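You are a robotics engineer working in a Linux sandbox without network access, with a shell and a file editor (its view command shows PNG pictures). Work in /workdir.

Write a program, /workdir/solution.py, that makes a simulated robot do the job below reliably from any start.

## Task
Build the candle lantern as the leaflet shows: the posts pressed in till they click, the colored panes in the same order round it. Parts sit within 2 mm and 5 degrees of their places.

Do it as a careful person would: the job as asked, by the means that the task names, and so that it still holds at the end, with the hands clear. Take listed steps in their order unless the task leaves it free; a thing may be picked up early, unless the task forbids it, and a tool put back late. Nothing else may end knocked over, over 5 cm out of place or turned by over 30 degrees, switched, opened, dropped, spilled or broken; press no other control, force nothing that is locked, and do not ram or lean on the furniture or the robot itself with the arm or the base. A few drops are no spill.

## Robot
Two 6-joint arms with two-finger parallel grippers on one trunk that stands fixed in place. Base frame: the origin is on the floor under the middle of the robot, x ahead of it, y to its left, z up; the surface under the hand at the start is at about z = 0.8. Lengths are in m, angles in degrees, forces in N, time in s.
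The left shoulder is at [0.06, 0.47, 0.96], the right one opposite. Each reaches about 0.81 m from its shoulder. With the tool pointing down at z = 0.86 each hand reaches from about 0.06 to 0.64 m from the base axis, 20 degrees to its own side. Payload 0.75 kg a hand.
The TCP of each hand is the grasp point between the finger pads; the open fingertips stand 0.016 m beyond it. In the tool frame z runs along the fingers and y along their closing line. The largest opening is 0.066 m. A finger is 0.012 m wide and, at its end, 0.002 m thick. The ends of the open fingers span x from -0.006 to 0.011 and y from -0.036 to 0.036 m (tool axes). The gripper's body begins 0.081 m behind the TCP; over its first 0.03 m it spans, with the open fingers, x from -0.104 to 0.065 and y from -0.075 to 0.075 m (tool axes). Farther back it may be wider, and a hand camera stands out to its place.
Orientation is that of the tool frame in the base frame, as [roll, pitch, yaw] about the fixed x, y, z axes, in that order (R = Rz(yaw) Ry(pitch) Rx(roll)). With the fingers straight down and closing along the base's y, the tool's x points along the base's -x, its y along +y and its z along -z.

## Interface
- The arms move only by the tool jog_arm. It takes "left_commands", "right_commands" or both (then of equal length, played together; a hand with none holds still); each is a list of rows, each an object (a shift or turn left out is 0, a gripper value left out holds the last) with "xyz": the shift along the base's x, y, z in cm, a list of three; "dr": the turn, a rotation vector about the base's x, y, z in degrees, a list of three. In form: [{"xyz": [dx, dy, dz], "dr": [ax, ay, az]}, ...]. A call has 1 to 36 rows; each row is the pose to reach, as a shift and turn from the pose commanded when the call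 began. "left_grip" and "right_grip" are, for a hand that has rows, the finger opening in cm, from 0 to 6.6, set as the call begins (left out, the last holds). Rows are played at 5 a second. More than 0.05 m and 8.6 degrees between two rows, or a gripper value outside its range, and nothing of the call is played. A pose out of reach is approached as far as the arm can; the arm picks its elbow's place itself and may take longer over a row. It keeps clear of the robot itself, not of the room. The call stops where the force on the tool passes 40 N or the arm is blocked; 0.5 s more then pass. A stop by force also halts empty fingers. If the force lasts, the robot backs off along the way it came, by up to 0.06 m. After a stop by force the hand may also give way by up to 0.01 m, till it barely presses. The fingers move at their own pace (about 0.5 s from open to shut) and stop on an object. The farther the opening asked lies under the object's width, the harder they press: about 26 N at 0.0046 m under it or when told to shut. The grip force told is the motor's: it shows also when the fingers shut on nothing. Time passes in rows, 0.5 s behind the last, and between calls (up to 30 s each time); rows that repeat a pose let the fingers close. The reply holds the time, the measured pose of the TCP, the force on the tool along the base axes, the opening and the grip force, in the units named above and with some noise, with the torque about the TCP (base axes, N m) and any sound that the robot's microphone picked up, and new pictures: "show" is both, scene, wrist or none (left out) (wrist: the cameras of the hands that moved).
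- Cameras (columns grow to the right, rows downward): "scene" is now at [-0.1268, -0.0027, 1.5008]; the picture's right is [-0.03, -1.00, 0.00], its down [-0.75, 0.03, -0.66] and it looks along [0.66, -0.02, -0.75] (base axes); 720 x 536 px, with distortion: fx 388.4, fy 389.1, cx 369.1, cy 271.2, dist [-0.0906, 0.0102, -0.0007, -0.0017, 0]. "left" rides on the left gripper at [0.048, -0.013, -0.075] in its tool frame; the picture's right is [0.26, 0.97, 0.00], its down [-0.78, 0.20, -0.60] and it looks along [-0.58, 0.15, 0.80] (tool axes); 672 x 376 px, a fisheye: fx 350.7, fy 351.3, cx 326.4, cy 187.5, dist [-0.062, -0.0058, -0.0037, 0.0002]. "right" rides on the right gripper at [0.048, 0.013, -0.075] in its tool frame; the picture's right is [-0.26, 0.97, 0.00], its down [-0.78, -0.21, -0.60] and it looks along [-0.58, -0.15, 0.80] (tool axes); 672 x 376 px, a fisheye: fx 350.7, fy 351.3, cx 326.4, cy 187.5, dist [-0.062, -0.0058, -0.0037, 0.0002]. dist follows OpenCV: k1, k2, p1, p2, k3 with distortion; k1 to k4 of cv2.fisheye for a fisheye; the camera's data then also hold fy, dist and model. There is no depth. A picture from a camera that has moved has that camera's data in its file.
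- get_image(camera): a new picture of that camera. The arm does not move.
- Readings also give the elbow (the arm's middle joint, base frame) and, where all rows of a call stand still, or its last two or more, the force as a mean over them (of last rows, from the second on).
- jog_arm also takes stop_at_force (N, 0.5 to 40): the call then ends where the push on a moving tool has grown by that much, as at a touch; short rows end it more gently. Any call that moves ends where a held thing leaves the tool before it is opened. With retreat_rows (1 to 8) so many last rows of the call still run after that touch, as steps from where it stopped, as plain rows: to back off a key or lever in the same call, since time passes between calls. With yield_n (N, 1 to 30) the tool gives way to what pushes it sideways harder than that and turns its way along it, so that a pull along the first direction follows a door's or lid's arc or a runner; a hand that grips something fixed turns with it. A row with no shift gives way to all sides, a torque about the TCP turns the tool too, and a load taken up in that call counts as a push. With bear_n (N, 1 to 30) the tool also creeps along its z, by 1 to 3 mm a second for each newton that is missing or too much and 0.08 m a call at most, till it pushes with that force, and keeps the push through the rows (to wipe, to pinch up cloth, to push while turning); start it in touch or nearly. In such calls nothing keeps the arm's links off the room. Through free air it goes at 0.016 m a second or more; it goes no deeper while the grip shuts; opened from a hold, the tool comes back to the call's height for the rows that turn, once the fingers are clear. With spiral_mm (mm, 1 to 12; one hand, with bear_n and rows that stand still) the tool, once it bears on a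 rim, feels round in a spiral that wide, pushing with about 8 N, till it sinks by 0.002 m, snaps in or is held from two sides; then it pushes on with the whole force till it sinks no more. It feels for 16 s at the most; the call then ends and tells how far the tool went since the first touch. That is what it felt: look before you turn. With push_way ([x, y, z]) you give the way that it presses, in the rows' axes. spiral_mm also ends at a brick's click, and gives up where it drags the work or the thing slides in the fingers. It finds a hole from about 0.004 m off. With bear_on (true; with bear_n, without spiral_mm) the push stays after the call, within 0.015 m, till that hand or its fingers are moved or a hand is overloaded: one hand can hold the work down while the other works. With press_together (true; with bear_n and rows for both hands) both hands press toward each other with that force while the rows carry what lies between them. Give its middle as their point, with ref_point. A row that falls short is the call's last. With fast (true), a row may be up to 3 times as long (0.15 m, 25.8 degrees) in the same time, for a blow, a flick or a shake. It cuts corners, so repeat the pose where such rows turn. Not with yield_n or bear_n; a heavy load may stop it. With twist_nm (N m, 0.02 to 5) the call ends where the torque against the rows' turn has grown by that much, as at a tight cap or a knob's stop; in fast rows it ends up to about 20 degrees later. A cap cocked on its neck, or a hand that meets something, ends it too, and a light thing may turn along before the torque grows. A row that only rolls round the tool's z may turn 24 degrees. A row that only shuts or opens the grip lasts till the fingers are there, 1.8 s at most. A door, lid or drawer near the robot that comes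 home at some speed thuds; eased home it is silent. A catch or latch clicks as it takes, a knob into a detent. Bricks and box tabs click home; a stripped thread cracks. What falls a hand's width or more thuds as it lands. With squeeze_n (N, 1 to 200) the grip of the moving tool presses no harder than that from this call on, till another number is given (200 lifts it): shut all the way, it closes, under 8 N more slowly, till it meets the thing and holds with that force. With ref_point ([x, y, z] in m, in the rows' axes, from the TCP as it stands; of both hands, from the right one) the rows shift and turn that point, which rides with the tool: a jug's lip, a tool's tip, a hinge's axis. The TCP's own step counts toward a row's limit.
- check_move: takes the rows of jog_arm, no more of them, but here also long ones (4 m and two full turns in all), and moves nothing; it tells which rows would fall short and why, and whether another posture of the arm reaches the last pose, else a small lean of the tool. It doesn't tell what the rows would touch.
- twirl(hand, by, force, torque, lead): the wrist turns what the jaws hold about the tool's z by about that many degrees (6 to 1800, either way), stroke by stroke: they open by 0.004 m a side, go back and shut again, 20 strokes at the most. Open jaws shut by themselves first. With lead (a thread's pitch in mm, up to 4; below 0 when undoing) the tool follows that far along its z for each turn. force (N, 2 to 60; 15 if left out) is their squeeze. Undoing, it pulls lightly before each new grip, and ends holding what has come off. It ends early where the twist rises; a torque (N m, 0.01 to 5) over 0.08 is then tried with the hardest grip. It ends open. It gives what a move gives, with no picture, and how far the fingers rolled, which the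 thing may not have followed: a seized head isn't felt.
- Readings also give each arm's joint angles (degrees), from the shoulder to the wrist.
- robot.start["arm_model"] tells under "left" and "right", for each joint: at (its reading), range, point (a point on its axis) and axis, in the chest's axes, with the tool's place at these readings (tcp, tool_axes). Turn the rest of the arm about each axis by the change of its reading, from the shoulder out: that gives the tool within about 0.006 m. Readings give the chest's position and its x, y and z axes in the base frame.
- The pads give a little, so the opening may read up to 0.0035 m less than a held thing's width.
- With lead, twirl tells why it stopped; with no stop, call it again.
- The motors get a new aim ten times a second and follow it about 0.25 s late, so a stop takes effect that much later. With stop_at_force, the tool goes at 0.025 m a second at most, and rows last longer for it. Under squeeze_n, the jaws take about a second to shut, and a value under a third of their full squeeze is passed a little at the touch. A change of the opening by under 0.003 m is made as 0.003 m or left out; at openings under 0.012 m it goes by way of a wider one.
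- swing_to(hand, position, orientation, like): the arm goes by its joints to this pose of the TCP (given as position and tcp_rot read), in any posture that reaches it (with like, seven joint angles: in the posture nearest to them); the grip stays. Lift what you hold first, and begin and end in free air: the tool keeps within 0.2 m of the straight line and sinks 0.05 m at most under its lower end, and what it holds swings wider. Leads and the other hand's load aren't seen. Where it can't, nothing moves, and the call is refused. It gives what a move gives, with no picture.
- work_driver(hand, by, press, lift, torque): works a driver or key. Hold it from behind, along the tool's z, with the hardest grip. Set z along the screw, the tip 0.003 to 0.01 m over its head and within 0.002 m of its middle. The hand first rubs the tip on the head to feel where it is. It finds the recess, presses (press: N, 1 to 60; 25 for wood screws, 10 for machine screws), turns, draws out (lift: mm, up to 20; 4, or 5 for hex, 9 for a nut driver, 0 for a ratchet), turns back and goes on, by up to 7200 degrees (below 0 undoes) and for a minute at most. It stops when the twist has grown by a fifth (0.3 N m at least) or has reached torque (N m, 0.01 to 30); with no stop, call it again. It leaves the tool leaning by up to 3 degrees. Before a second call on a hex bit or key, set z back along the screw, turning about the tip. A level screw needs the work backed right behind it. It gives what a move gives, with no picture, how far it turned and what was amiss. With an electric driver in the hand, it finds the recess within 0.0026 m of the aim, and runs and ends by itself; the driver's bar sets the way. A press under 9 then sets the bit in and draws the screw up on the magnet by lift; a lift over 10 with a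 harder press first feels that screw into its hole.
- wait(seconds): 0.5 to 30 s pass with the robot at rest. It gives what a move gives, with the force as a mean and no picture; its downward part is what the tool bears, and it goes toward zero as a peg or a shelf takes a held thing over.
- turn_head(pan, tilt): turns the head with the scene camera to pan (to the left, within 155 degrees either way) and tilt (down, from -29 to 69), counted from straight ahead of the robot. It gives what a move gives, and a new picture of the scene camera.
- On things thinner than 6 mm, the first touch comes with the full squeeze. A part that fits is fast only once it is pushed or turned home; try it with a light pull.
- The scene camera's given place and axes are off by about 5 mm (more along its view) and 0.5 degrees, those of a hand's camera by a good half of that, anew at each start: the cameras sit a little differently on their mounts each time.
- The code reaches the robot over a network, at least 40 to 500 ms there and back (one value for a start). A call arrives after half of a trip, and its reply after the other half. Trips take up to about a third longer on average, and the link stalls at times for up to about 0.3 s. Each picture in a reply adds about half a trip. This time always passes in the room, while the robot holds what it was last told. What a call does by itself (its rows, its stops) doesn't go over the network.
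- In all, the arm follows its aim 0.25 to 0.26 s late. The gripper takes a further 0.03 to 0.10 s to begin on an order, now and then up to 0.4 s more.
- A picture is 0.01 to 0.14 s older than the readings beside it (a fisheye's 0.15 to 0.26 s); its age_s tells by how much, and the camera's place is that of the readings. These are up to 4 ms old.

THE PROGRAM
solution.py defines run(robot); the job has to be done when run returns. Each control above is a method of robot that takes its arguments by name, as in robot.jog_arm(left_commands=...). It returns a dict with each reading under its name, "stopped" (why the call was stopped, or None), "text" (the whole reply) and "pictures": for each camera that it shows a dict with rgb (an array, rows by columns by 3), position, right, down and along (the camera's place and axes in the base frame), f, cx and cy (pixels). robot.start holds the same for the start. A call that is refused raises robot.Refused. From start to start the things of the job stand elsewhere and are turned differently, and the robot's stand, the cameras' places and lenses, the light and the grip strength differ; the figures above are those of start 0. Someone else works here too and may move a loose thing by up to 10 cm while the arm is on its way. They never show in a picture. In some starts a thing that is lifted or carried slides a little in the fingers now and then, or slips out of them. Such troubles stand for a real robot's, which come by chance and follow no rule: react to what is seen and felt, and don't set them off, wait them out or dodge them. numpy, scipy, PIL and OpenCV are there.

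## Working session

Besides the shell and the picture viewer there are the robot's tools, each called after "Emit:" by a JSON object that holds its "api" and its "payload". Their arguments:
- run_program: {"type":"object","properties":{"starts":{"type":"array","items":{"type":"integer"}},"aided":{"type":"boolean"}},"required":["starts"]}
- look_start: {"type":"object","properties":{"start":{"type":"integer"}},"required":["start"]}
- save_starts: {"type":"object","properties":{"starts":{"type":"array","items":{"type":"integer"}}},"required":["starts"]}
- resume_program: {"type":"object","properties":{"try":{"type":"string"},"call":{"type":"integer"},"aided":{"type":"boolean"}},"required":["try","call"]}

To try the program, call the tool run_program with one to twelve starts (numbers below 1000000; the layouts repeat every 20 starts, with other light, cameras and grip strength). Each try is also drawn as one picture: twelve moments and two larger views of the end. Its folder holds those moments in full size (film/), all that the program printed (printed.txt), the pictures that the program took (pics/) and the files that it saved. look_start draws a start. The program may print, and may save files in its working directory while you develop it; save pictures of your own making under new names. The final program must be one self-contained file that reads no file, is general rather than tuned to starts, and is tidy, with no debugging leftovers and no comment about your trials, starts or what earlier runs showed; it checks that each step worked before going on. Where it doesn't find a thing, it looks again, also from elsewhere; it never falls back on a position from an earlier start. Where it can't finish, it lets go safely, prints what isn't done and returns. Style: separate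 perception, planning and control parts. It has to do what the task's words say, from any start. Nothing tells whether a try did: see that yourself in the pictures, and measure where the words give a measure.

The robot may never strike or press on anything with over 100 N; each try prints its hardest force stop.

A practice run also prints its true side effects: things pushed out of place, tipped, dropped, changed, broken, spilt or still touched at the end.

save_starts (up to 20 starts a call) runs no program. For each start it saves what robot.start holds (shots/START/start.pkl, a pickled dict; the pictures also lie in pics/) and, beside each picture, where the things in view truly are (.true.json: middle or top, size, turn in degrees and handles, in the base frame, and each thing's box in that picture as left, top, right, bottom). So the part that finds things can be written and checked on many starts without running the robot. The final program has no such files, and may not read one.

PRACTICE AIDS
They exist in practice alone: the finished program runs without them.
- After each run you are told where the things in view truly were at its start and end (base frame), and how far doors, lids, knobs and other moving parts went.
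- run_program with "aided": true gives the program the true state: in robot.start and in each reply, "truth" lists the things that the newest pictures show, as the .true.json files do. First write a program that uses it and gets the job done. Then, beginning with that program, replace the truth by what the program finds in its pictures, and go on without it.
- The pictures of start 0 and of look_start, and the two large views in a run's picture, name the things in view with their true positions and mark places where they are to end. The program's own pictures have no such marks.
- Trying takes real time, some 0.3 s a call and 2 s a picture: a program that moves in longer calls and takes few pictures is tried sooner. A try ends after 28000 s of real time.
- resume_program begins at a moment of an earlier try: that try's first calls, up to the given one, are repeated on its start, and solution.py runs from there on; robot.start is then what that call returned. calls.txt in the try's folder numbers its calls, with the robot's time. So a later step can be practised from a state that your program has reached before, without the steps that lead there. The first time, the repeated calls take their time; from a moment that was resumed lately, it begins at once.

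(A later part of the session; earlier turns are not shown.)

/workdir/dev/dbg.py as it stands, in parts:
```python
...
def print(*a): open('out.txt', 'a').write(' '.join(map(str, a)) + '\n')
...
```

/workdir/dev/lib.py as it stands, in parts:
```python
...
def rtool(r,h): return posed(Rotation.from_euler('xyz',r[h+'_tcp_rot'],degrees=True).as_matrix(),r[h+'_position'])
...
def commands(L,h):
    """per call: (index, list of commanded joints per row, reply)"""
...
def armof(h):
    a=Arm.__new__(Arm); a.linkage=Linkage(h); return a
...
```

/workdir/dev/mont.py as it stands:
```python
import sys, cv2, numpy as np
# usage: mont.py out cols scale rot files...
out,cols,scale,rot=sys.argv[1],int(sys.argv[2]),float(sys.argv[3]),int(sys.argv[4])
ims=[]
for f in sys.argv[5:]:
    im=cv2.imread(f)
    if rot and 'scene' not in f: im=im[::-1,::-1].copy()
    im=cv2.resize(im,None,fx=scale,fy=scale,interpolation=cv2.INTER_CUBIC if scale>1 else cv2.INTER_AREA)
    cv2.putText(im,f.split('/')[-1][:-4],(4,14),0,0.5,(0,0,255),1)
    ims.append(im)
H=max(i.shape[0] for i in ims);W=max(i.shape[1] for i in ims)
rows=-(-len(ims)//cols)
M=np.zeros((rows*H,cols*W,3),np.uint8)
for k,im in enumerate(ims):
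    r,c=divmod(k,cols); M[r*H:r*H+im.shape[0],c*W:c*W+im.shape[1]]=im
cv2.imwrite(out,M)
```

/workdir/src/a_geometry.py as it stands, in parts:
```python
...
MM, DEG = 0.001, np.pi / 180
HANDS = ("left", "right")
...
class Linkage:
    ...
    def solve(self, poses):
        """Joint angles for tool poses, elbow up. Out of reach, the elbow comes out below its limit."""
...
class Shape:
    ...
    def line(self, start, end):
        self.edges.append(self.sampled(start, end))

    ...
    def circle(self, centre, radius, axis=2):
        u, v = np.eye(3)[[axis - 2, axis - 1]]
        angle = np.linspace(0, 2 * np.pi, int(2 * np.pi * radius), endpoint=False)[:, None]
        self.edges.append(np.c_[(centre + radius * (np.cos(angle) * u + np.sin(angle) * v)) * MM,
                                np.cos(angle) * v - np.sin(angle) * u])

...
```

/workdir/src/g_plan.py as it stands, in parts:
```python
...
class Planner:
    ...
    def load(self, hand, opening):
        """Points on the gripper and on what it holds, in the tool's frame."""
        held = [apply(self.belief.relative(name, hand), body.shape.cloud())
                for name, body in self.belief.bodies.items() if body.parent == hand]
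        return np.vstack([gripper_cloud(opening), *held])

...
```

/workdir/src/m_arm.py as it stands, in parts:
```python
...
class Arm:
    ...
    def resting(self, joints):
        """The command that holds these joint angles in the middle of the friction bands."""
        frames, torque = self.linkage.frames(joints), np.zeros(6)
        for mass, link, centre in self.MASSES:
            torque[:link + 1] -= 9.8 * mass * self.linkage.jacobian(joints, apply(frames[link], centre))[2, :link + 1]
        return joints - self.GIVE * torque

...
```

```bash
cd /workdir && grep -v "  look" runs/018_start0/out.txt | cut -c1-210
```

```text
===== candle
hold candle [-2.51 -1.45 40.78] mm [ -19.6   -5.3 -148.9] deg
reach candle [2.69 0.88 1.38] mm [-0.2  0.4 -0. ] deg
gripped #13 t32 F [0.3, 0.0, -0.5] w 0.0387 
held [-1.22 -1.38  3.61] mm [-0.5 -0.1 -0. ] deg
  hover [[-0.24, -0.01, 4.42], [-0.24, -0.01, 4.42]] side 0.10 dq [-0.01 -0.18  0.02  0.    0.06  0.38]
  hover [[-0.63, -0.06, 2.41], [-0.63, -0.06, 2.41]] side 0.51 dq [-0.05 -0.14  0.14  0.   -0.07 -0.35]
  SINK [0. 0.] [[-0.44, -0.09, -7.5], [-0.44, -0.09, -7.5]] F [-2.   1.1  0.7] free 1.3
  seen [[-0.35, -0.23, -7.35], [-0.35, -0.23, -7.35]]
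lowered #25 t56 F [3.1, -3.8, -1.0] w 0.0387 
[[-0.35, -1.32, -10.56], [-0.35, -1.32, -10.56]]
RESULT candle Sighting(points=92, match=0.6304347826086957) [ 0.7   0.02 -0.65] mm [-0.3  0.2  0. ] deg ('true', [0.379, 0.016, 0.831], 44.0, 0, ('rel', [-1.0, -0.3, -11.0]))
===== first post
hold first post [ 3.  0. 62.] mm [ 0. -0.  0.] deg
reach first post [ 0.12 -0.71  0.87] mm [0.1 0.  0. ] deg
gripped #34 t72 F [2.5, -1.9, 0.1] w 0.0153 
held [ 0.11 -0.15  2.38] mm [-0.4 -0.2  0. ] deg
  hover [[0.25, -0.57, 5.02], [0.25, -0.59, 5.0]] side 0.21 dq [ 0.02  0.05 -0.29  0.    0.18  0.  ]
  hover [[-0.72, 0.81, 3.13], [-0.72, 0.78, 3.11]] side 0.04 dq [-0.   -0.16  0.32  0.   -0.06  0.  ]
  SINK [0. 0.] [[-0.18, 0.24, -6.88], [-0.18, 0.21, -6.9]] F [ 0.9 -1.3  1.5] free 2.0
  seen [[-0.17, 0.07, -6.88], [-0.17, 0.04, -6.9]]
lowered #45 t94 F [2.7, -5.0, 5.0] w 0.0151 
[[-0.53, 0.17, -8.19], [-0.53, 0.2, -8.19]]
  press 12 #46 t96 F [-2.2, 4.4, 7.7] w 0.0151 
  press 20 #47 t98 F [2.5, -6.0, 15.8] w 0.0151 
  press 28 #48 t100 F [-1.0, 1.0, 16.8] w 0.0151 
  press 36 #49 t102 F [3.2, -7.8, 20.1] w 0.0151  ('heard', 'snap')
RESULT first post Sighting(points=91, match=0.9120879120879121) [ 0.57  0.7  -1.7 ] mm [0.5 0.1 0.7] deg ('true', [0.32, -0.018, 0.869], 165.0, 0, ('rel', [47.2, 47.9, 0.5]))
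===== second post
hold second post [ 3.  0. 62.] mm [ 0. -0.  0.] deg
reach second post [ 1.24 -0.38  2.05] mm [0.2 0.1 0.1] deg
gripped #59 t122 F [2.7, -0.9, -0.4] w 0.0151 
held [1.5  0.05 3.99] mm [-0.2 -0.4  0.2] deg
  hover [[0.09, 0.17, 5.39], [0.09, 0.19, 5.38]] side 0.17 dq [-0.02 -0.07  0.    0.    0.04  0.  ]
  hover [[-0.15, 0.15, 3.44], [-0.15, 0.16, 3.41]] side 0.02 dq [-0.    0.03  0.04  0.   -0.02  0.  ]
  SINK [0. 0.] [[0.5, 0.04, -7.19], [0.5, 0.05, -7.21]] F [ 1.1 -1.4  2.4] free 1.8
  seen [[0.21, -0.1, -6.99], [0.21, -0.1, -7.01]]
lowered #70 t145 F [1.4, -1.3, 3.2] w 0.0151 
[[-0.36, 0.29, -8.49], [-0.36, 0.29, -8.51]]
  press 12 #71 t147 F [0.3, -0.7, 10.4] w 0.0151 
  press 20 #72 t149 F [1.9, -3.4, 14.0] w 0.0151  ('heard', 'snap')
RESULT second post Sighting(points=86, match=0.9651162790697675) [ 1.42  0.64 -3.37] mm [ 0.2  0.1 -0.2] deg ('true', [0.344, 0.075, 0.869], 165.0, 0, ('rel', [48.1, -48.2, 0.5]))
===== third post
hold third post [ 2.72  0.   81.27] mm [  0. -25.   0.] deg
reach third post [0.64 0.06 0.61] mm [ 0.1 -0.1 -0.4] deg
gripped #82 t168 F [1.1, -0.3, -0.3] w 0.0149 
held [0.18 0.36 0.12] mm [-0.  -0.9 -0.4] deg
  hover [[-0.47, 1.83, 1.72], [-0.47, 1.88, 1.71]] side 1.03 dq [ 0.1  -0.03 -0.69  0.    0.4  -0.26]
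  hover [[0.32, 0.79, 4.02], [0.32, 0.84, 4.04]] side 0.56 dq [ 0.05 -0.17  0.55  0.   -0.54  0.  ]
  hover [[0.77, -0.68, 5.15], [0.77, -0.66, 5.2]] side 0.03 dq [-0.    0.02  0.33  0.   -0.15  0.  ]
  SINK [0. 0.] [[1.28, -1.35, -0.04], [1.28, -1.34, -0.01]] F [-3.7  6.   5.4] free -0.7
  hover [[-1.09, 1.51, 3.47], [-1.09, 1.53, 3.48]] side 0.11 dq [ 0.01  0.14 -0.13  0.   -0.31  0.  ]
  SINK [0. 0.] [[1.45, 0.22, -0.58], [1.45, 0.21, -0.51]] F [-2.9  5.6  4.4] free -0.4
  hover [[-0.78, 0.34, 5.18], [-0.78, 0.41, 4.95]] side 2.36 dq [ 0.39 -1.58  3.79 -1.46 -3.2   1.33]
  hover [[2.43, -1.05, 7.55], [2.43, -1.01, 7.63]] side 1.06 dq [0.1  0.24 0.31 0.   0.08 0.  ]
  hover [[1.99, -0.64, 5.42], [1.99, -0.58, 5.46]] side 0.72 dq [ 0.07 -0.29  0.96  0.   -0.51  0.  ]
  hover [[0.67, 0.5, 3.89], [0.67, 0.54, 3.92]] side 0.64 dq [ 0.06 -0.11  0.39  0.   -0.33  0.  ]
  hover [[0.33, -0.04, 3.84], [0.33, -0.01, 3.88]] side 0.08 dq [ 0.01 -0.05  0.25  0.   -0.19  0.  ]
  SINK [0. 0.] [[3.11, -2.06, 0.69], [3.11, -2.07, 0.8]] F [-5.5  8.9  2.9] free -1.4
  hover [[1.31, -0.79, 3.59], [1.31, -0.78, 3.7]] side 0.23 dq [0.02 0.01 0.06 0.   0.2  0.  ]
  SINK [0.35 0.  ] [[2.67, -1.24, -0.41], [2.67, -1.23, -0.3]] F [-2.   5.4  2.9] free -1.5
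  hover [[4.57, -3.35, 3.82], [4.55, -3.29, 4.41]] side 5.02 dq [-0.98  2.43 -5.4   3.44  5.06 -3.69]
  hover [[1.47, -2.21, 5.38], [1.47, -2.2, 5.45]] side 0.26 dq [-0.02 -0.11  0.58  0.    0.05  0.  ]
  hover [[1.15, -0.55, 4.39], [1.15, -0.55, 4.45]] side 0.74 dq [ 0.07  0.11 -0.    0.    0.26  0.  ]
  hover [[1.2, -0.2, 5.08], [1.2, -0.18, 5.14]] side 0.87 dq [ 0.08 -0.05  0.45  0.   -0.17  0.  ]
  hover [[1.11, -0.6, 4.28], [1.11, -0.6, 4.36]] side 0.73 dq [ 0.07  0.17 -0.13  0.    0.37  0.  ]
  hover [[0.29, 0.72, 5.05], [0.29, 0.74, 5.11]] side 0.87 dq [ 0.08  0.16  0.08  0.   -0.16  0.  ]
  SINK [-0.35  0.  ] [[0.81, -0.37, -4.53], [0.81, -0.41, -4.5]] F [ 1.4 -1.6  1.8] free 1.7
  seen [[1.13, 0.24, -5.06], [1.13, 0.22, -5.01]]
lowered #125 t235 F [-0.9, 0.8, 1.1] w 0.0149 
[[1.41, -0.45, -8.68], [1.41, -0.45, -8.61]]
  press 12 #126 t237 F [3.2, -8.0, 11.8] w 0.0149 
  press 20 #127 t239 F [4.7, -8.0, 14.3] w 0.0149  ('heard', 'snap')
RESULT third post Sighting(points=107, match=0.9906542056074766) [ 0.53 -0.31 -1.24] mm [ 0.   0.8 -0.8] deg ('true', [0.412, -0.042, 0.869], -16.0, 0, ('rel', [-47.9, 47.2, 0.5]))
===== fourth post
hold fourth post [ 3.  0. 62.] mm [ 0. -0.  0.] deg
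reach fourth post [-0.88 -1.27  2.44] mm [ 0.2 -0.1  0.2] deg
gripped #137 t259 F [0.4, 0.0, 0.0] w 0.0153 
held [-0.87  0.78  4.29] mm [ 0.7 -0.2 -0.3] deg
  hover [[0.25, 0.65, 3.34], [0.25, 0.66, 3.34]] side 0.13 dq [-0.01  0.26 -1.    0.    0.83  0.  ]
  hover [[-0.23, -0.28, 3.72], [-0.23, -0.27, 3.73]] side 0.03 dq [-0.   -0.01  0.15  0.   -0.09  0.  ]
  SINK [0. 0.] [[-0.57, -0.81, -1.26], [-0.57, -0.8, -1.27]] F [ 4.2 -4.3 12.2] free 2.4
  hover [[0.94, 1.02, 3.22], [0.94, 1.03, 3.25]] side 0.26 dq [ 0.03  0.21 -0.35  0.   -0.02  0.  ]
  hover [[-0.1, -0.65, 3.43], [-0.1, -0.63, 3.44]] side 0.28 dq [ 0.03 -0.17  0.41  0.   -0.24  0.  ]
  hover [[0.14, -0.03, 0.79], [0.14, -0.02, 0.81]] side 0.14 dq [ 0.01 -0.05 -0.34  0.    0.39  0.  ]
  SINK [0. 0.] [[-0.21, -0.43, -1.09], [-0.21, -0.42, -1.09]] F [0.5 0.6 9.4] free 2.1
  hover [[1.91, 2.59, 0.74], [1.91, 2.6, 0.82]] side 0.23 dq [ 0.02 -0.12 -0.2   0.   -0.4   0.  ]
  SINK [0. 0.] [[-0.56, -1.41, -4.01], [-0.56, -1.4, -3.98]] F [ 1.  -1.3  2.8] free -1.0
  seen [[-0.08, -0.6, -3.9], [-0.08, -0.59, -3.83]]
lowered #159 t300 F [5.9, -6.7, 5.1] w 0.0153 
[[-0.08, -0.67, -8.74], [-0.08, -0.65, -8.73]]
  press 12 #160 t302 F [-4.4, 5.6, 7.8] w 0.0153 
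  press 20 #161 t304 F [-1.8, 1.7, 11.7] w 0.0153  ('heard', 'snap')
RESULT fourth post Sighting(points=86, match=0.9651162790697675) [ 0.94  0.1  -3.06] mm [-0.1  0.4 -0.4] deg ('true', [0.437, 0.05, 0.869], 76.0, 0, ('rel', [-48.2, -48.1, 0.5]))
===== pink pane
stroke right third post [ 3.  0. 62.] mm [ 0. -0.  0.] deg [377.48  15.62 819.01] mm [ 0.2  0.2 74.9] deg [335.08 -19.26 818.  ] mm [ 0.   0.  89.9] deg
reach third post [ 0.55  0.33 -0.49] mm [-0.   0.2  0.2] deg
slid #177 t345 F [4.0, 5.1, 0.9] w 0.0153 
slid to [338.44 -17.75 818.87] mm [ 0.   0.2 87.4] deg goal [335.08 -19.26 818.  ] mm [ 0.   0.  89.9] deg
hold pink pane [-17.   0.  86.] mm [ 0. -0.  0.] deg
reach pink pane [ 1.49 -1.22  1.22] mm [ 0.3 -0.  -0.3] deg
gripped #188 t374 F [-0.4, 0.2, 0.7] w 0.002 
held [ 2.53  0.03 -0.53] mm [ 0.3 -0.1  0.1] deg
  hover [[0.4, -0.31, 4.24], [0.4, -0.51, 4.18]] side 0.25 dq [ 0.03  0.02 -0.39  0.    0.46  0.  ]
  hover [[-0.49, 0.2, 1.88], [-0.49, -0.04, 1.38]] side 0.18 dq [ 0.02 -0.21  0.09  0.   -0.16  0.  ]
  SINK [0. 0.] [[0.06, 0.03, -7.45], [0.05, -0.1, -7.8]] F [4.1 8.5 1.6] free 1.8
  seen [[-0.13, 0.09, -7.38], [-0.13, -0.13, -7.76]]
lowered #200 t402 F [1.8, 3.1, 0.3] w 0.002 
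[[-0.49, -0.41, -100.39], [-0.49, -0.11, -100.28]]
RESULT pink pane Sighting(points=93, match=0.978494623655914) [-0.17 -0.17  0.42] mm [-0.1 -0.3  0.3] deg ('true', [0.291, -0.015, 0.867], 88.0, 0, ('rel', [48.0, 0.7, -0.0]))
===== blue pane
hold blue pane [10.46  0.   89.72] mm [  0. -35.   0.] deg
reach blue pane [-0.54 -0.79  1.18] mm [ 0.2 -0.4 -0.3] deg
gripped #209 t424 F [2.7, 0.6, 0.5] w 0.002 
held [-1.84 -0.99  1.84] mm [-0.3 -0.4  0.6] deg
plinth not seen
  hover [[-0.43, -0.91, 3.67], [-0.44, -1.73, 2.67]] side 0.57 dq [ 0.28 -0.18  0.02 -0.65 -0.2   0.  ]
  hover [[2.3, 1.5, 4.12], [2.3, 1.45, 4.7]] side 1.88 dq [ 0.17 -0.24  0.65  0.    0.04  0.29]
  hover [[2.06, 0.98, 5.5], [2.05, 0.2, 6.44]] side 1.92 dq [ 0.18 -0.05  0.61  0.   -0.22  0.  ]
  hover [[0.81, -0.22, 3.34], [0.8, -0.73, 4.29]] side 1.27 dq [ 0.11  0.35 -0.49  0.    0.31 -0.29]
  hover [[-0.42, -0.11, 1.71], [-0.42, -0.07, 2.6]] side 0.39 dq [-0.04  0.05 -0.25  0.    0.15  0.  ]
  hover [[0.94, 0.77, 2.78], [0.92, 0.67, 4.16]] side 1.04 dq [-0.34 -0.17  0.1   0.93 -0.03 -0.3 ]
  SINK [0. 0.] [[-0.36, 0.14, -5.62], [-0.36, 0.95, -5.46]] F [-0.8  0.8  1.2] free 0.4
  seen [[-0.17, 0.15, -5.58], [-0.17, 0.73, -5.43]]
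lowered #228 t457 F [-0.5, -1.6, -0.5] w 0.002 
[[0.35, -0.2, -99.25], [0.35, 0.15, -98.83]]
RESULT blue pane Sighting(points=56, match=0.9821428571428571) [0.18 0.11 0.68] mm [-0.2 -0.2 -0.2] deg ('true', [0.341, 0.032, 0.867], -2.0, 0, ('rel', [-0.3, -48.0, -0.0]))
===== green pane
hold green pane [-17.   0.  86.] mm [ 0. -0.  0.] deg
reach green pane [-0.81 -0.83  2.52] mm [ 0.4 -0.2  0.3] deg
gripped #237 t475 F [2.8, 0.5, 0.6] w 0.002 
held [-2.29  0.02  1.02] mm [0.4 2.  0.1] deg
  hover [[0.88, -0.76, 4.27], [0.88, -0.02, 4.88]] side 1.33 dq [-0.12 -0.09 -0.11  0.    0.1   0.35]
  hover [[0.44, -0.5, 3.03], [0.43, -0.85, 3.56]] side 0.95 dq [-0.08 -0.11  0.25  0.   -0.16 -0.34]
  hover [[1.0, -0.46, 2.18], [0.99, 0.25, 3.06]] side 1.25 dq [-0.11 -0.14  0.17  0.   -0.21  0.35]
  hover [[0.1, 0.04, 2.05], [0.09, -0.58, 2.71]] side 0.58 dq [-0.02 -0.19  0.2   0.   -0.15 -0.45]
  hover [[-0.14, 0.11, 1.06], [-0.15, 0.5, 1.5]] side 0.47 dq [ 0.03  0.06 -0.42  0.    0.37  0.28]
  hover [[-0.33, 0.13, 1.71], [-0.33, -0.33, 2.12]] side 0.44 dq [ 0.03  0.03 -0.24  0.    0.26 -0.28]
  SINK [0. 0.] [[0.98, -0.01, -7.81], [0.97, -0.07, -7.09]] F [ 4.8 10.   1.7] free 1.7
  seen [[0.91, 0.11, -7.61], [0.91, 0.07, -6.84]]
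lowered #258 t524 F [-3.7, -3.6, -1.6] w 0.002 
[[0.98, 1.3, -100.15], [0.98, 1.49, -99.91]]
RESULT green pane Sighting(points=76, match=0.9868421052631579) [ 0.16  0.27 -1.15] mm [0.1 0.1 0.2] deg ('true', [0.337, -0.064, 0.867], 178.0, 0, ('rel', [0.3, 48.0, -0.0]))
===== yellow pane
hold yellow pane [14.9   0.   86.78] mm [  0. -15.   0.] deg
reach yellow pane [ 0.72 -0.78  0.87] mm [ 0.2 -0.2 -0.2] deg
gripped #268 t547 F [2.1, 1.6, 0.4] w 0.002 
held [-0.18 -0.01 -0.05] mm [0.4 0.  0.1] deg
plinth not seen
  hover [[0.98, -0.41, 2.72], [0.97, 0.76, 2.99]] side 1.17 dq [-0.1  -0.37  0.07  0.    0.1   0.45]
  hover [[1.11, 0.8, 1.92], [1.11, 0.76, 1.97]] side 1.53 dq [-0.12 -0.6   0.89  0.   -0.56 -0.39]
  hover [[1.6, -0.39, 2.18], [1.6, 0.04, 2.63]] side 0.89 dq [-0.08 -0.27  0.35  0.    0.02  0.  ]
  hover [[0.26, 0.56, 2.67], [0.26, 1.0, 2.94]] side 0.87 dq [-0.08 -0.08  0.13  0.   -0.14  0.  ]
  hover [[0.32, 0.63, 1.57], [0.32, 0.84, 2.09]] side 0.86 dq [-0.08  0.24 -0.64  0.    0.5   0.  ]
  hover [[0.66, 0.98, 1.49], [0.66, 1.08, 2.06]] side 1.33 dq [-0.13  0.28 -0.72  0.    0.59  0.  ]
  SINK [0. 0.] [[0.95, 0.53, -5.73], [0.95, 0.33, -5.17]] F [7.5 9.  2.5] free 2.2
  seen [[0.98, 0.52, -5.68], [0.98, 0.36, -5.0]]
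lowered #288 t585 F [3.2, 3.1, 0.1] w 0.002 
[[1.68, -0.69, -100.08], [1.68, -0.67, -99.67]]
RESULT yellow pane Sighting(points=71, match=1.0) [ 0.1  -0.17  0.8 ] mm [ 0.  -0.  -0.1] deg ('true', [0.387, -0.018, 0.867], 88.0, 0, ('rel', [-48.0, 0.3, -0.0]))
===== top
hold top [ 7. -0. 54.] mm [  0.  -0. 180.] deg
reach top [ 1.07 -1.16  1.36] mm [ 0.2  0.2 -0.1] deg
gripped #297 t602 F [-0.5, -1.1, -0.6] w 0.0122 
held [-1.51 -0.18  1.84] mm [-0.2  0.5  0.1] deg
plinth not seen
  hover [[-0.21, 0.18, 3.53], [-0.21, 0.17, 3.6]] side 0.29 dq [ 0.03 -0.31  0.07  0.   -0.06  0.  ]
  hover [[0.2, 0.09, 1.72], [0.2, 0.1, 1.81]] side 0.13 dq [-0.01 -0.31  0.3   0.   -0.3   0.  ]
  SINK [0. 0.] [[-0.34, -0.69, -5.09], [-0.34, -0.69, -5.31]] F [5.7 9.1 1.1] free 2.1
  seen [[-0.34, -0.69, -5.09], [-0.34, -0.69, -5.3]]
lowered #308 t622 F [1.4, 0.7, -0.1] w 0.0106 
[[0.61, -0.27, -10.02], [0.61, -0.25, -9.92]]
RESULT top Sighting(points=271, match=0.966789667896679) [ 0.18 -0.17  0.69] mm [0.  0.2 0.1] deg ('true', [0.338, -0.016, 0.947], 178.0, 0, ('rel', [1.0, 0.0, 100.5]))
END 635.2
```

View /workdir/runs/018_start0/film.png

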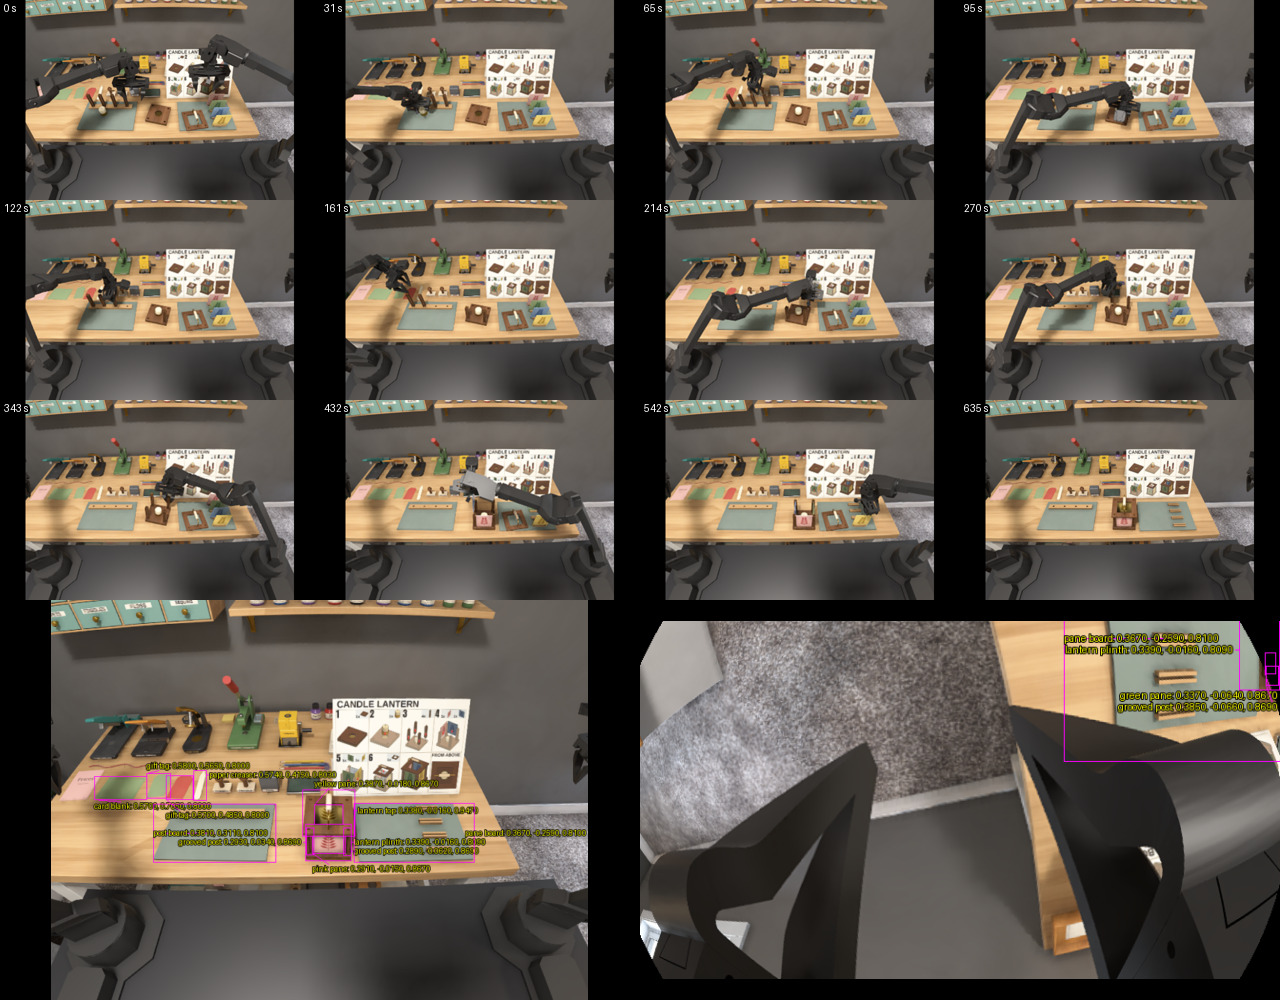

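```bash
cd /workdir && cat runs/018_start2/out.txt | cut -c1-200 | head -8; cat runs/018_start11/out.txt | cut -c1-190 | awk 'NR<=75'
```

```text
===== candle
  look 5 left plinth:278/0.99
  look 7 left plinth:256/0.99
hold candle [ 0.  3. 42.] mm [ 0. -0. 90.] deg
  look 9 left candle:94/0.49 first post:0/0.00
Traceback (most recent call last):
  File "solution.py", line 1513, in experiment
    try: b.build()
===== candle
  look 5 left plinth:200/0.99
  look 7 left plinth:264/0.97
hold candle [ 1.45  2.51 40.78] mm [  7.9 -13.6  59.6] deg
  look 9 left candle:107/0.83
  look 11 left candle:130/0.73
reach candle [-0.38 -1.27  1.09] mm [ 0.1 -0.1 -0.2] deg
gripped #13 t30 F [-0.3, 0.3, 0.2] w 0.0388 
  look 15 left candle:210/0.70
held [-1.36 -0.59  4.29] mm [2.6 0.4 0.1] deg
  look 17 left candle:213/0.64 plinth:97/0.98
  look 19 left candle:213/0.67 plinth:110/0.97
  hover [[-0.28, -0.8, 4.3], [-0.28, -0.8, 4.3]] side 0.52 dq [-0.05 -0.07 -0.18  0.    0.09  0.  ]
  look 21 left candle:213/0.63 plinth:117/0.99
  hover [[0.69, -0.26, 3.32], [0.69, -0.26, 3.32]] side 0.68 dq [-0.07  0.13 -0.22  0.    0.29  0.  ]
  look 23 left candle:214/0.65 plinth:118/0.98
  hover [[0.15, 0.01, 3.11], [0.15, 0.01, 3.11]] side 0.15 dq [-0.01  0.01 -0.01  0.    0.03  0.  ]
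  SINK [0. 0.] [[0.01, 0.13, -6.33], [0.01, 0.13, -6.33]] F [ 0.5 -1.7  1.9] free 2.2
  look 25 left candle:170/0.68 plinth:138/0.98
  seen [[0.6, 1.91, -6.62], [0.6, 1.91, -6.62]]
lowered #26 t54 F [-4.5, 7.4, -2.0] w 0.0388 
[[-0.37, 0.95, -9.66], [-0.37, 0.95, -9.66]]
  look 29 left plinth:151/0.98 candle:87/0.78
RESULT candle Sighting(points=87, match=0.7816091954022989) [-1.03  0.6  -5.04] mm [-1.4  2.4 -0. ] deg ('true', [0.354, -0.041, 0.831], -101.0, 0, ('rel', [-0.8, -1.2, -11.0]))
===== first post
hold first post [ 2.36  0.   81.85] mm [  0. -38.   0.] deg
  look 31 left first post:173/0.95 second post:29/0.90
  look 33 left first post:137/0.93 second post:18/0.83
reach first post [ 0.4  -1.16  0.33] mm [ 0.3 -0.2 -0.3] deg
gripped #35 t72 F [-2.0, 1.2, 0.2] w 0.0148 
  look 37 left first post:206/0.91
held [-0.43  1.19  1.32] mm [ 0.7  0.2 -0.8] deg
  look 39 left first post:199/0.90 plinth:0/0.00
plinth not seen
  look 41 left first post:199/0.85 plinth:0/0.00
  hover [[-0.02, 0.04, 5.82], [-0.02, -0.01, 5.83]] side 0.36 dq [-0.02  0.06 -0.13  0.    0.05  0.41]
  look 43 left first post:197/0.92 plinth:0/0.00
  hover [[1.37, -1.54, 2.8], [1.37, -1.57, 2.84]] side 1.64 dq [-0.11 -0.44  0.82  0.   -0.59 -0.39]
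  look 45 left first post:197/0.91 plinth:0/0.00
  hover [[2.15, 0.57, 4.83], [2.15, 0.53, 4.94]] side 1.20 dq [-0.1  -0.07  0.39  0.    0.07  0.  ]
  look 47 left first post:197/0.90 plinth:0/0.00
  hover [[2.06, -0.78, 3.85], [2.05, -0.83, 3.96]] side 2.48 dq [ 0.03  0.23 -0.5  -0.77  0.42  0.74]
  look 49 left first post:201/0.89 plinth:0/0.00
  hover [[1.02, -0.31, 3.38], [1.02, -0.3, 3.43]] side 0.82 dq [-0.03 -0.29  0.61  0.   -0.31 -0.37]
  look 51 left first post:201/0.91 plinth:0/0.00
  hover [[0.51, -0.99, 3.41], [0.51, -1.05, 3.47]] side 0.65 dq [-0.06 -0.08  0.25  0.   -0.29  0.  ]
  SINK [0. 0.] [[2.59, 2.49, -1.06], [2.59, 2.5, -0.95]] F [-1.8  1.6  4. ] free -0.2
  look 54 left first post:202/0.89 plinth:0/0.00
  hover [[0.11, 0.32, 3.39], [0.11, 0.28, 3.46]] side 0.55 dq [ 0.05 -0.19  0.44  0.   -0.31  0.  ]
  look 56 left first post:202/0.92 plinth:0/0.00
  hover [[1.14, 1.25, 6.42], [1.13, 1.26, 6.57]] side 0.26 dq [-0.02  0.44 -0.33  0.    0.5   0.  ]
  look 58 left first post:202/0.93 plinth:0/0.00
  hover [[1.33, 0.81, 3.92], [1.33, 0.8, 4.04]] side 0.55 dq [-0.05  0.02  0.05  0.    0.28  0.  ]
  look 60 left first post:202/0.92 plinth:0/0.00
  hover [[-0.06, -1.78, 2.72], [-0.06, -1.8, 2.8]] side 1.74 dq [ 0.1   0.55 -1.25 -0.75  0.56  0.71]
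  look 62 left first post:202/0.88 plinth:0/0.00
  hover [[-1.68, 0.46, 3.06], [-1.68, 0.52, 3.04]] side 1.62 dq [ 0.17  0.07 -0.08  0.   -0.11 -0.34]
  look 64 left first post:203/0.92 plinth:0/0.00
  hover [[0.8, 1.01, 2.81], [0.8, 0.95, 2.81]] side 0.54 dq [ 0.02 -0.46  0.84  0.   -0.42  0.29]
  SINK [0. 0.] [[2.11, 1.08, -0.82], [2.11, 1.12, -0.78]] F [0.8 1.4 2.8] free -0.7
  look 67 left first post:201/0.90 plinth:0/0.00
  hover [[0.09, 0.34, 3.2], [0.09, 0.33, 3.26]] side 0.20 dq [ 0.02  0.02 -0.02  0.    0.08  0.  ]
  SINK [0. 0.] [[1.2, 1.77, -0.73], [1.2, 1.79, -0.65]] F [-3.9  6.7  3.2] free -0.8
  look 70 left first post:200/0.92 plinth:0/0.00
  hover [[0.13, -0.81, 3.3], [0.12, -0.83, 3.39]] side 1.22 dq [ 0.2   0.45 -0.99 -0.8   0.43  0.72]
  look 72 left first post:203/0.89 plinth:0/0.00
  hover [[-0.68, 0.1, 2.66], [-0.68, 0.13, 2.66]] side 0.74 dq [ 0.06  0.16 -0.35  0.    0.13  0.  ]
  look 74 left first post:200/0.88 plinth:0/0.00
  hover [[2.31, 2.05, 5.11], [2.31, 2.1, 5.21]] side 0.46 dq [ 0.01 -0.16  0.58  0.    0.17 -0.4 ]
  look 76 left first post:200/0.93 plinth:0/0.00
  hover [[1.16, 0.2, 4.79], [1.16, 0.16, 4.87]] side 0.56 dq [-0.06  0.25 -0.18  0.    0.2   0.24]
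  look 78 left first post:199/0.89 plinth:0/0.00
  hover [[0.48, -0.58, 3.13], [0.48, -0.55, 3.18]] side 0.66 dq [-0.03  0.12 -0.21  0.    0.15 -0.3 ]
  look 80 left first post:201/0.89 plinth:0/0.00
  hover [[1.2, -0.24, 2.52], [1.2, -0.33, 2.59]] side 0.55 dq [-0.07 -0.22  0.33  0.   -0.18  0.35]
```

```bash
cd /workdir && grep -v "hover\|  look" runs/018_start11/out.txt | cut -c1-190 | tail -32; python3 dev/mont.py tmp/m.jpg 2 0.6 0 runs/018_start11/ov_041_left.jpg runs/018_start0/ov_0{40,42}_left.jpg runs/018_start0/ov_{088,090}_left.jpg runs/018_start2/ov_009_left.jpg 2>&1 | tail -1; ls runs/018_start0/ov_0[3489]*
```

```text
plinth not seen
  SINK [0. 0.] [[2.59, 2.49, -1.06], [2.59, 2.5, -0.95]] F [-1.8  1.6  4. ] free -0.2
  SINK [0. 0.] [[2.11, 1.08, -0.82], [2.11, 1.12, -0.78]] F [0.8 1.4 2.8] free -0.7
  SINK [0. 0.] [[1.2, 1.77, -0.73], [1.2, 1.79, -0.65]] F [-3.9  6.7  3.2] free -0.8
  SINK [0.35 0.  ] [[2.7, 1.04, -0.25], [2.7, 1.05, -0.11]] F [-8.4  9.5  3.1] free -0.7
  SINK [-0.35  0.  ] [[1.11, 1.34, -1.44], [1.11, 1.4, -1.4]] F [-7.7 11.7  1.8] free -1.4
  SINK [0.   0.35] [[2.53, 3.06, -0.22], [2.53, 3.08, -0.1]] F [-0.1  0.2  3.7] free -1.5
  SINK [ 0.   -0.35] [[2.28, 1.92, -0.25], [2.28, 1.95, -0.13]] F [-5.   7.3  2.5] free -1.4
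  SINK [0. 0.] [[3.1, 2.34, -0.36], [3.1, 2.32, -0.24]] F [-1.1  2.4  4.5] free -1.5
  SINK [0.35 0.35] [[2.57, 0.55, 0.13], [2.57, 0.46, 0.28]] F [-3.1  2.8  4.2] free -2.9
  SINK [-0.35 -0.35] [[3.18, 1.69, -0.76], [3.18, 1.65, -0.65]] F [-2.9  4.5  2.5] free -0.5
  SINK [ 0.35 -0.35] [[3.92, -0.62, 1.37], [3.92, -0.53, 1.45]] F [ 1.5 -3.   5.7] free -2.4
  SINK [-0.35  0.35] [[2.81, 3.04, -1.7], [2.81, 3.04, -1.65]] F [ 5.9 -6.1  6.9] free 2.2
  SINK [0.7 0. ] [[2.44, 1.75, 0.23], [2.44, 1.72, 0.29]] F [-1.1  1.7  4.3] free 1.7
  SINK [-0.7  0. ] [[2.29, 1.78, -0.5], [2.29, 1.76, -0.42]] F [-0.9  0.6  4.4] free 0.0
  SINK [0.  0.7] [[1.73, 1.7, -0.27], [1.73, 1.73, -0.23]] F [-8.5 11.   1.9] free -0.1
  SINK [ 0.  -0.7] [[1.36, 1.32, -0.44], [1.36, 1.34, -0.38]] F [-7.1 10.8  2.3] free -0.8
Traceback (most recent call last):
  File "solution.py", line 1513, in experiment
    try: b.build()
         ~~~~~~~^^
  File "solution.py", line 1431, in build
    self.fit(step)
    ~~~~~~~~^^^^^^
  File "solution.py", line 1379, in fit
    self.enter(step, seat)
    ~~~~~~~~~~^^^^^^^^^^^^
  File "solution.py", line 1356, in enter
    raise Mishap(f"the {step.name} does not go in")
<run_path>.Mishap: the first post does not go in

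END 310.0
runs/018_start0/ov_030_left.jpg
runs/018_start0/ov_032_left.jpg
runs/018_start0/ov_036_left.jpg
runs/018_start0/ov_038_left.jpg
runs/018_start0/ov_040_left.jpg
runs/018_start0/ov_042_left.jpg
runs/018_start0/ov_044_left.jpg
runs/018_start0/ov_080_left.jpg
runs/018_start0/ov_084_left.jpg
runs/018_start0/ov_086_left.jpg
runs/018_start0/ov_088_left.jpg
runs/018_start0/ov_090_left.jpg
runs/018_start0/ov_092_left.jpg
runs/018_start0/ov_095_left.jpg
runs/018_start0/ov_098_left.jpg
```

View /workdir/tmp/m.jpg

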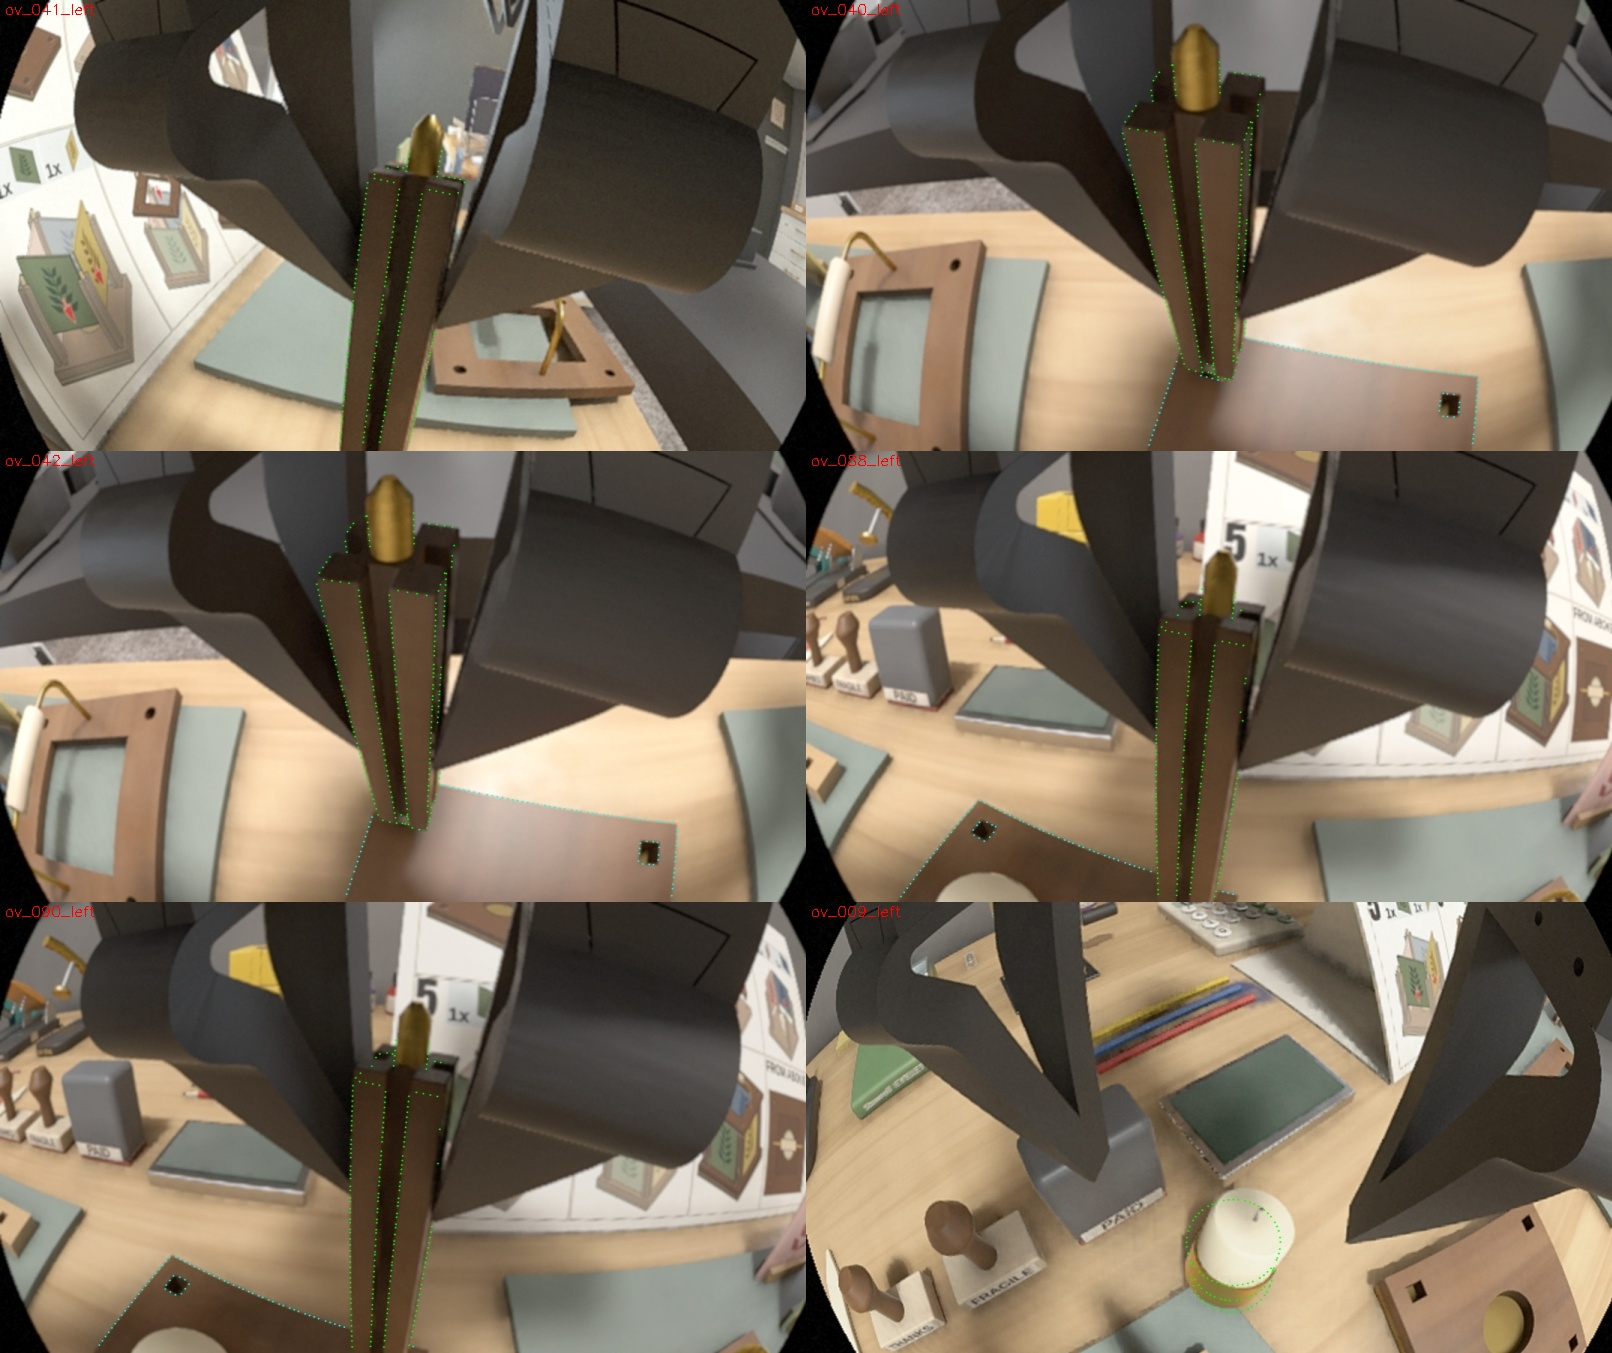

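```bash
cd /workdir && cat > dev/an8.py <<'EOF'
exec(open('/workdir/dev/lib.py').read())
def hovers(run):
    L=pickle.load(open(run+'/log.pkl','rb')); out=[]
    for h in HANDS:
        A=armof(h); K=A.linkage
        for i,C,r in commands(L,h):
            if len(C)==6 and i+1<len(L) and L[i+1][0]=='get_image' and np.allclose(C[0],C[1],atol=1e-4) and np.allclose(C[4],C[5],atol=1e-4) and L[i-1][0]=='get_image':
                q0=K.solve(rtool(L[i-1][2],h)); q1=K.solve(rtool(L[i+1][2],h))
                out.append((h=='left',(C[-1]-A.resting(q0))/DEG,(q1-q0)/DEG,q0/DEG))
    return out
if __name__=='__main__':
    D=sum((hovers(r) for r in sys.argv[1:]),[])
    im=np.full((420,1260,3),255,np.uint8)
    for k,(j,s) in enumerate(((0,300),(3,140),(5,140))):
        cx,cy=210+420*k,210
        for g in np.arange(-1.4,1.41,.1 if j==0 else .2):
            if abs(g*s)<205: c=(0,0,0) if abs(g)<.01 else (220,220,220); cv2.line(im,(int(cx+g*s),5),(int(cx+g*s),415),c); cv2.line(im,(cx-205,int(cy-g*s)),(cx+205,int(cy-g*s)),c)
        for left,c,d,q in D:
            if abs(c[j]*s)<205: cv2.circle(im,(int(cx+c[j]*s),int(cy-d[j]*s)),3,(255,0,0) if left else (0,0,255),-1)
    cv2.imwrite('/workdir/tmp/p.png',im); print(len(D))
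EOF
python3 dev/an8.py runs/018_start0 runs/018_start11
```

```text
Traceback (most recent call last):
  File "/workdir/dev/an8.py", line 12, in <module>
    D=sum((hovers(r) for r in sys.argv[1:]),[])
  File "/workdir/dev/an8.py", line 12, in <genexpr>
    D=sum((hovers(r) for r in sys.argv[1:]),[])
           ~~~~~~^^^
  File "/workdir/dev/an8.py", line 8, in hovers
    q0=K.solve(rtool(L[i-1][2],h)); q1=K.solve(rtool(L[i+1][2],h))
               ~~~~~^^^^^^^^^^^^^
  File "<string>", line 5, in rtool
KeyError: 'left_tcp_rot'
```

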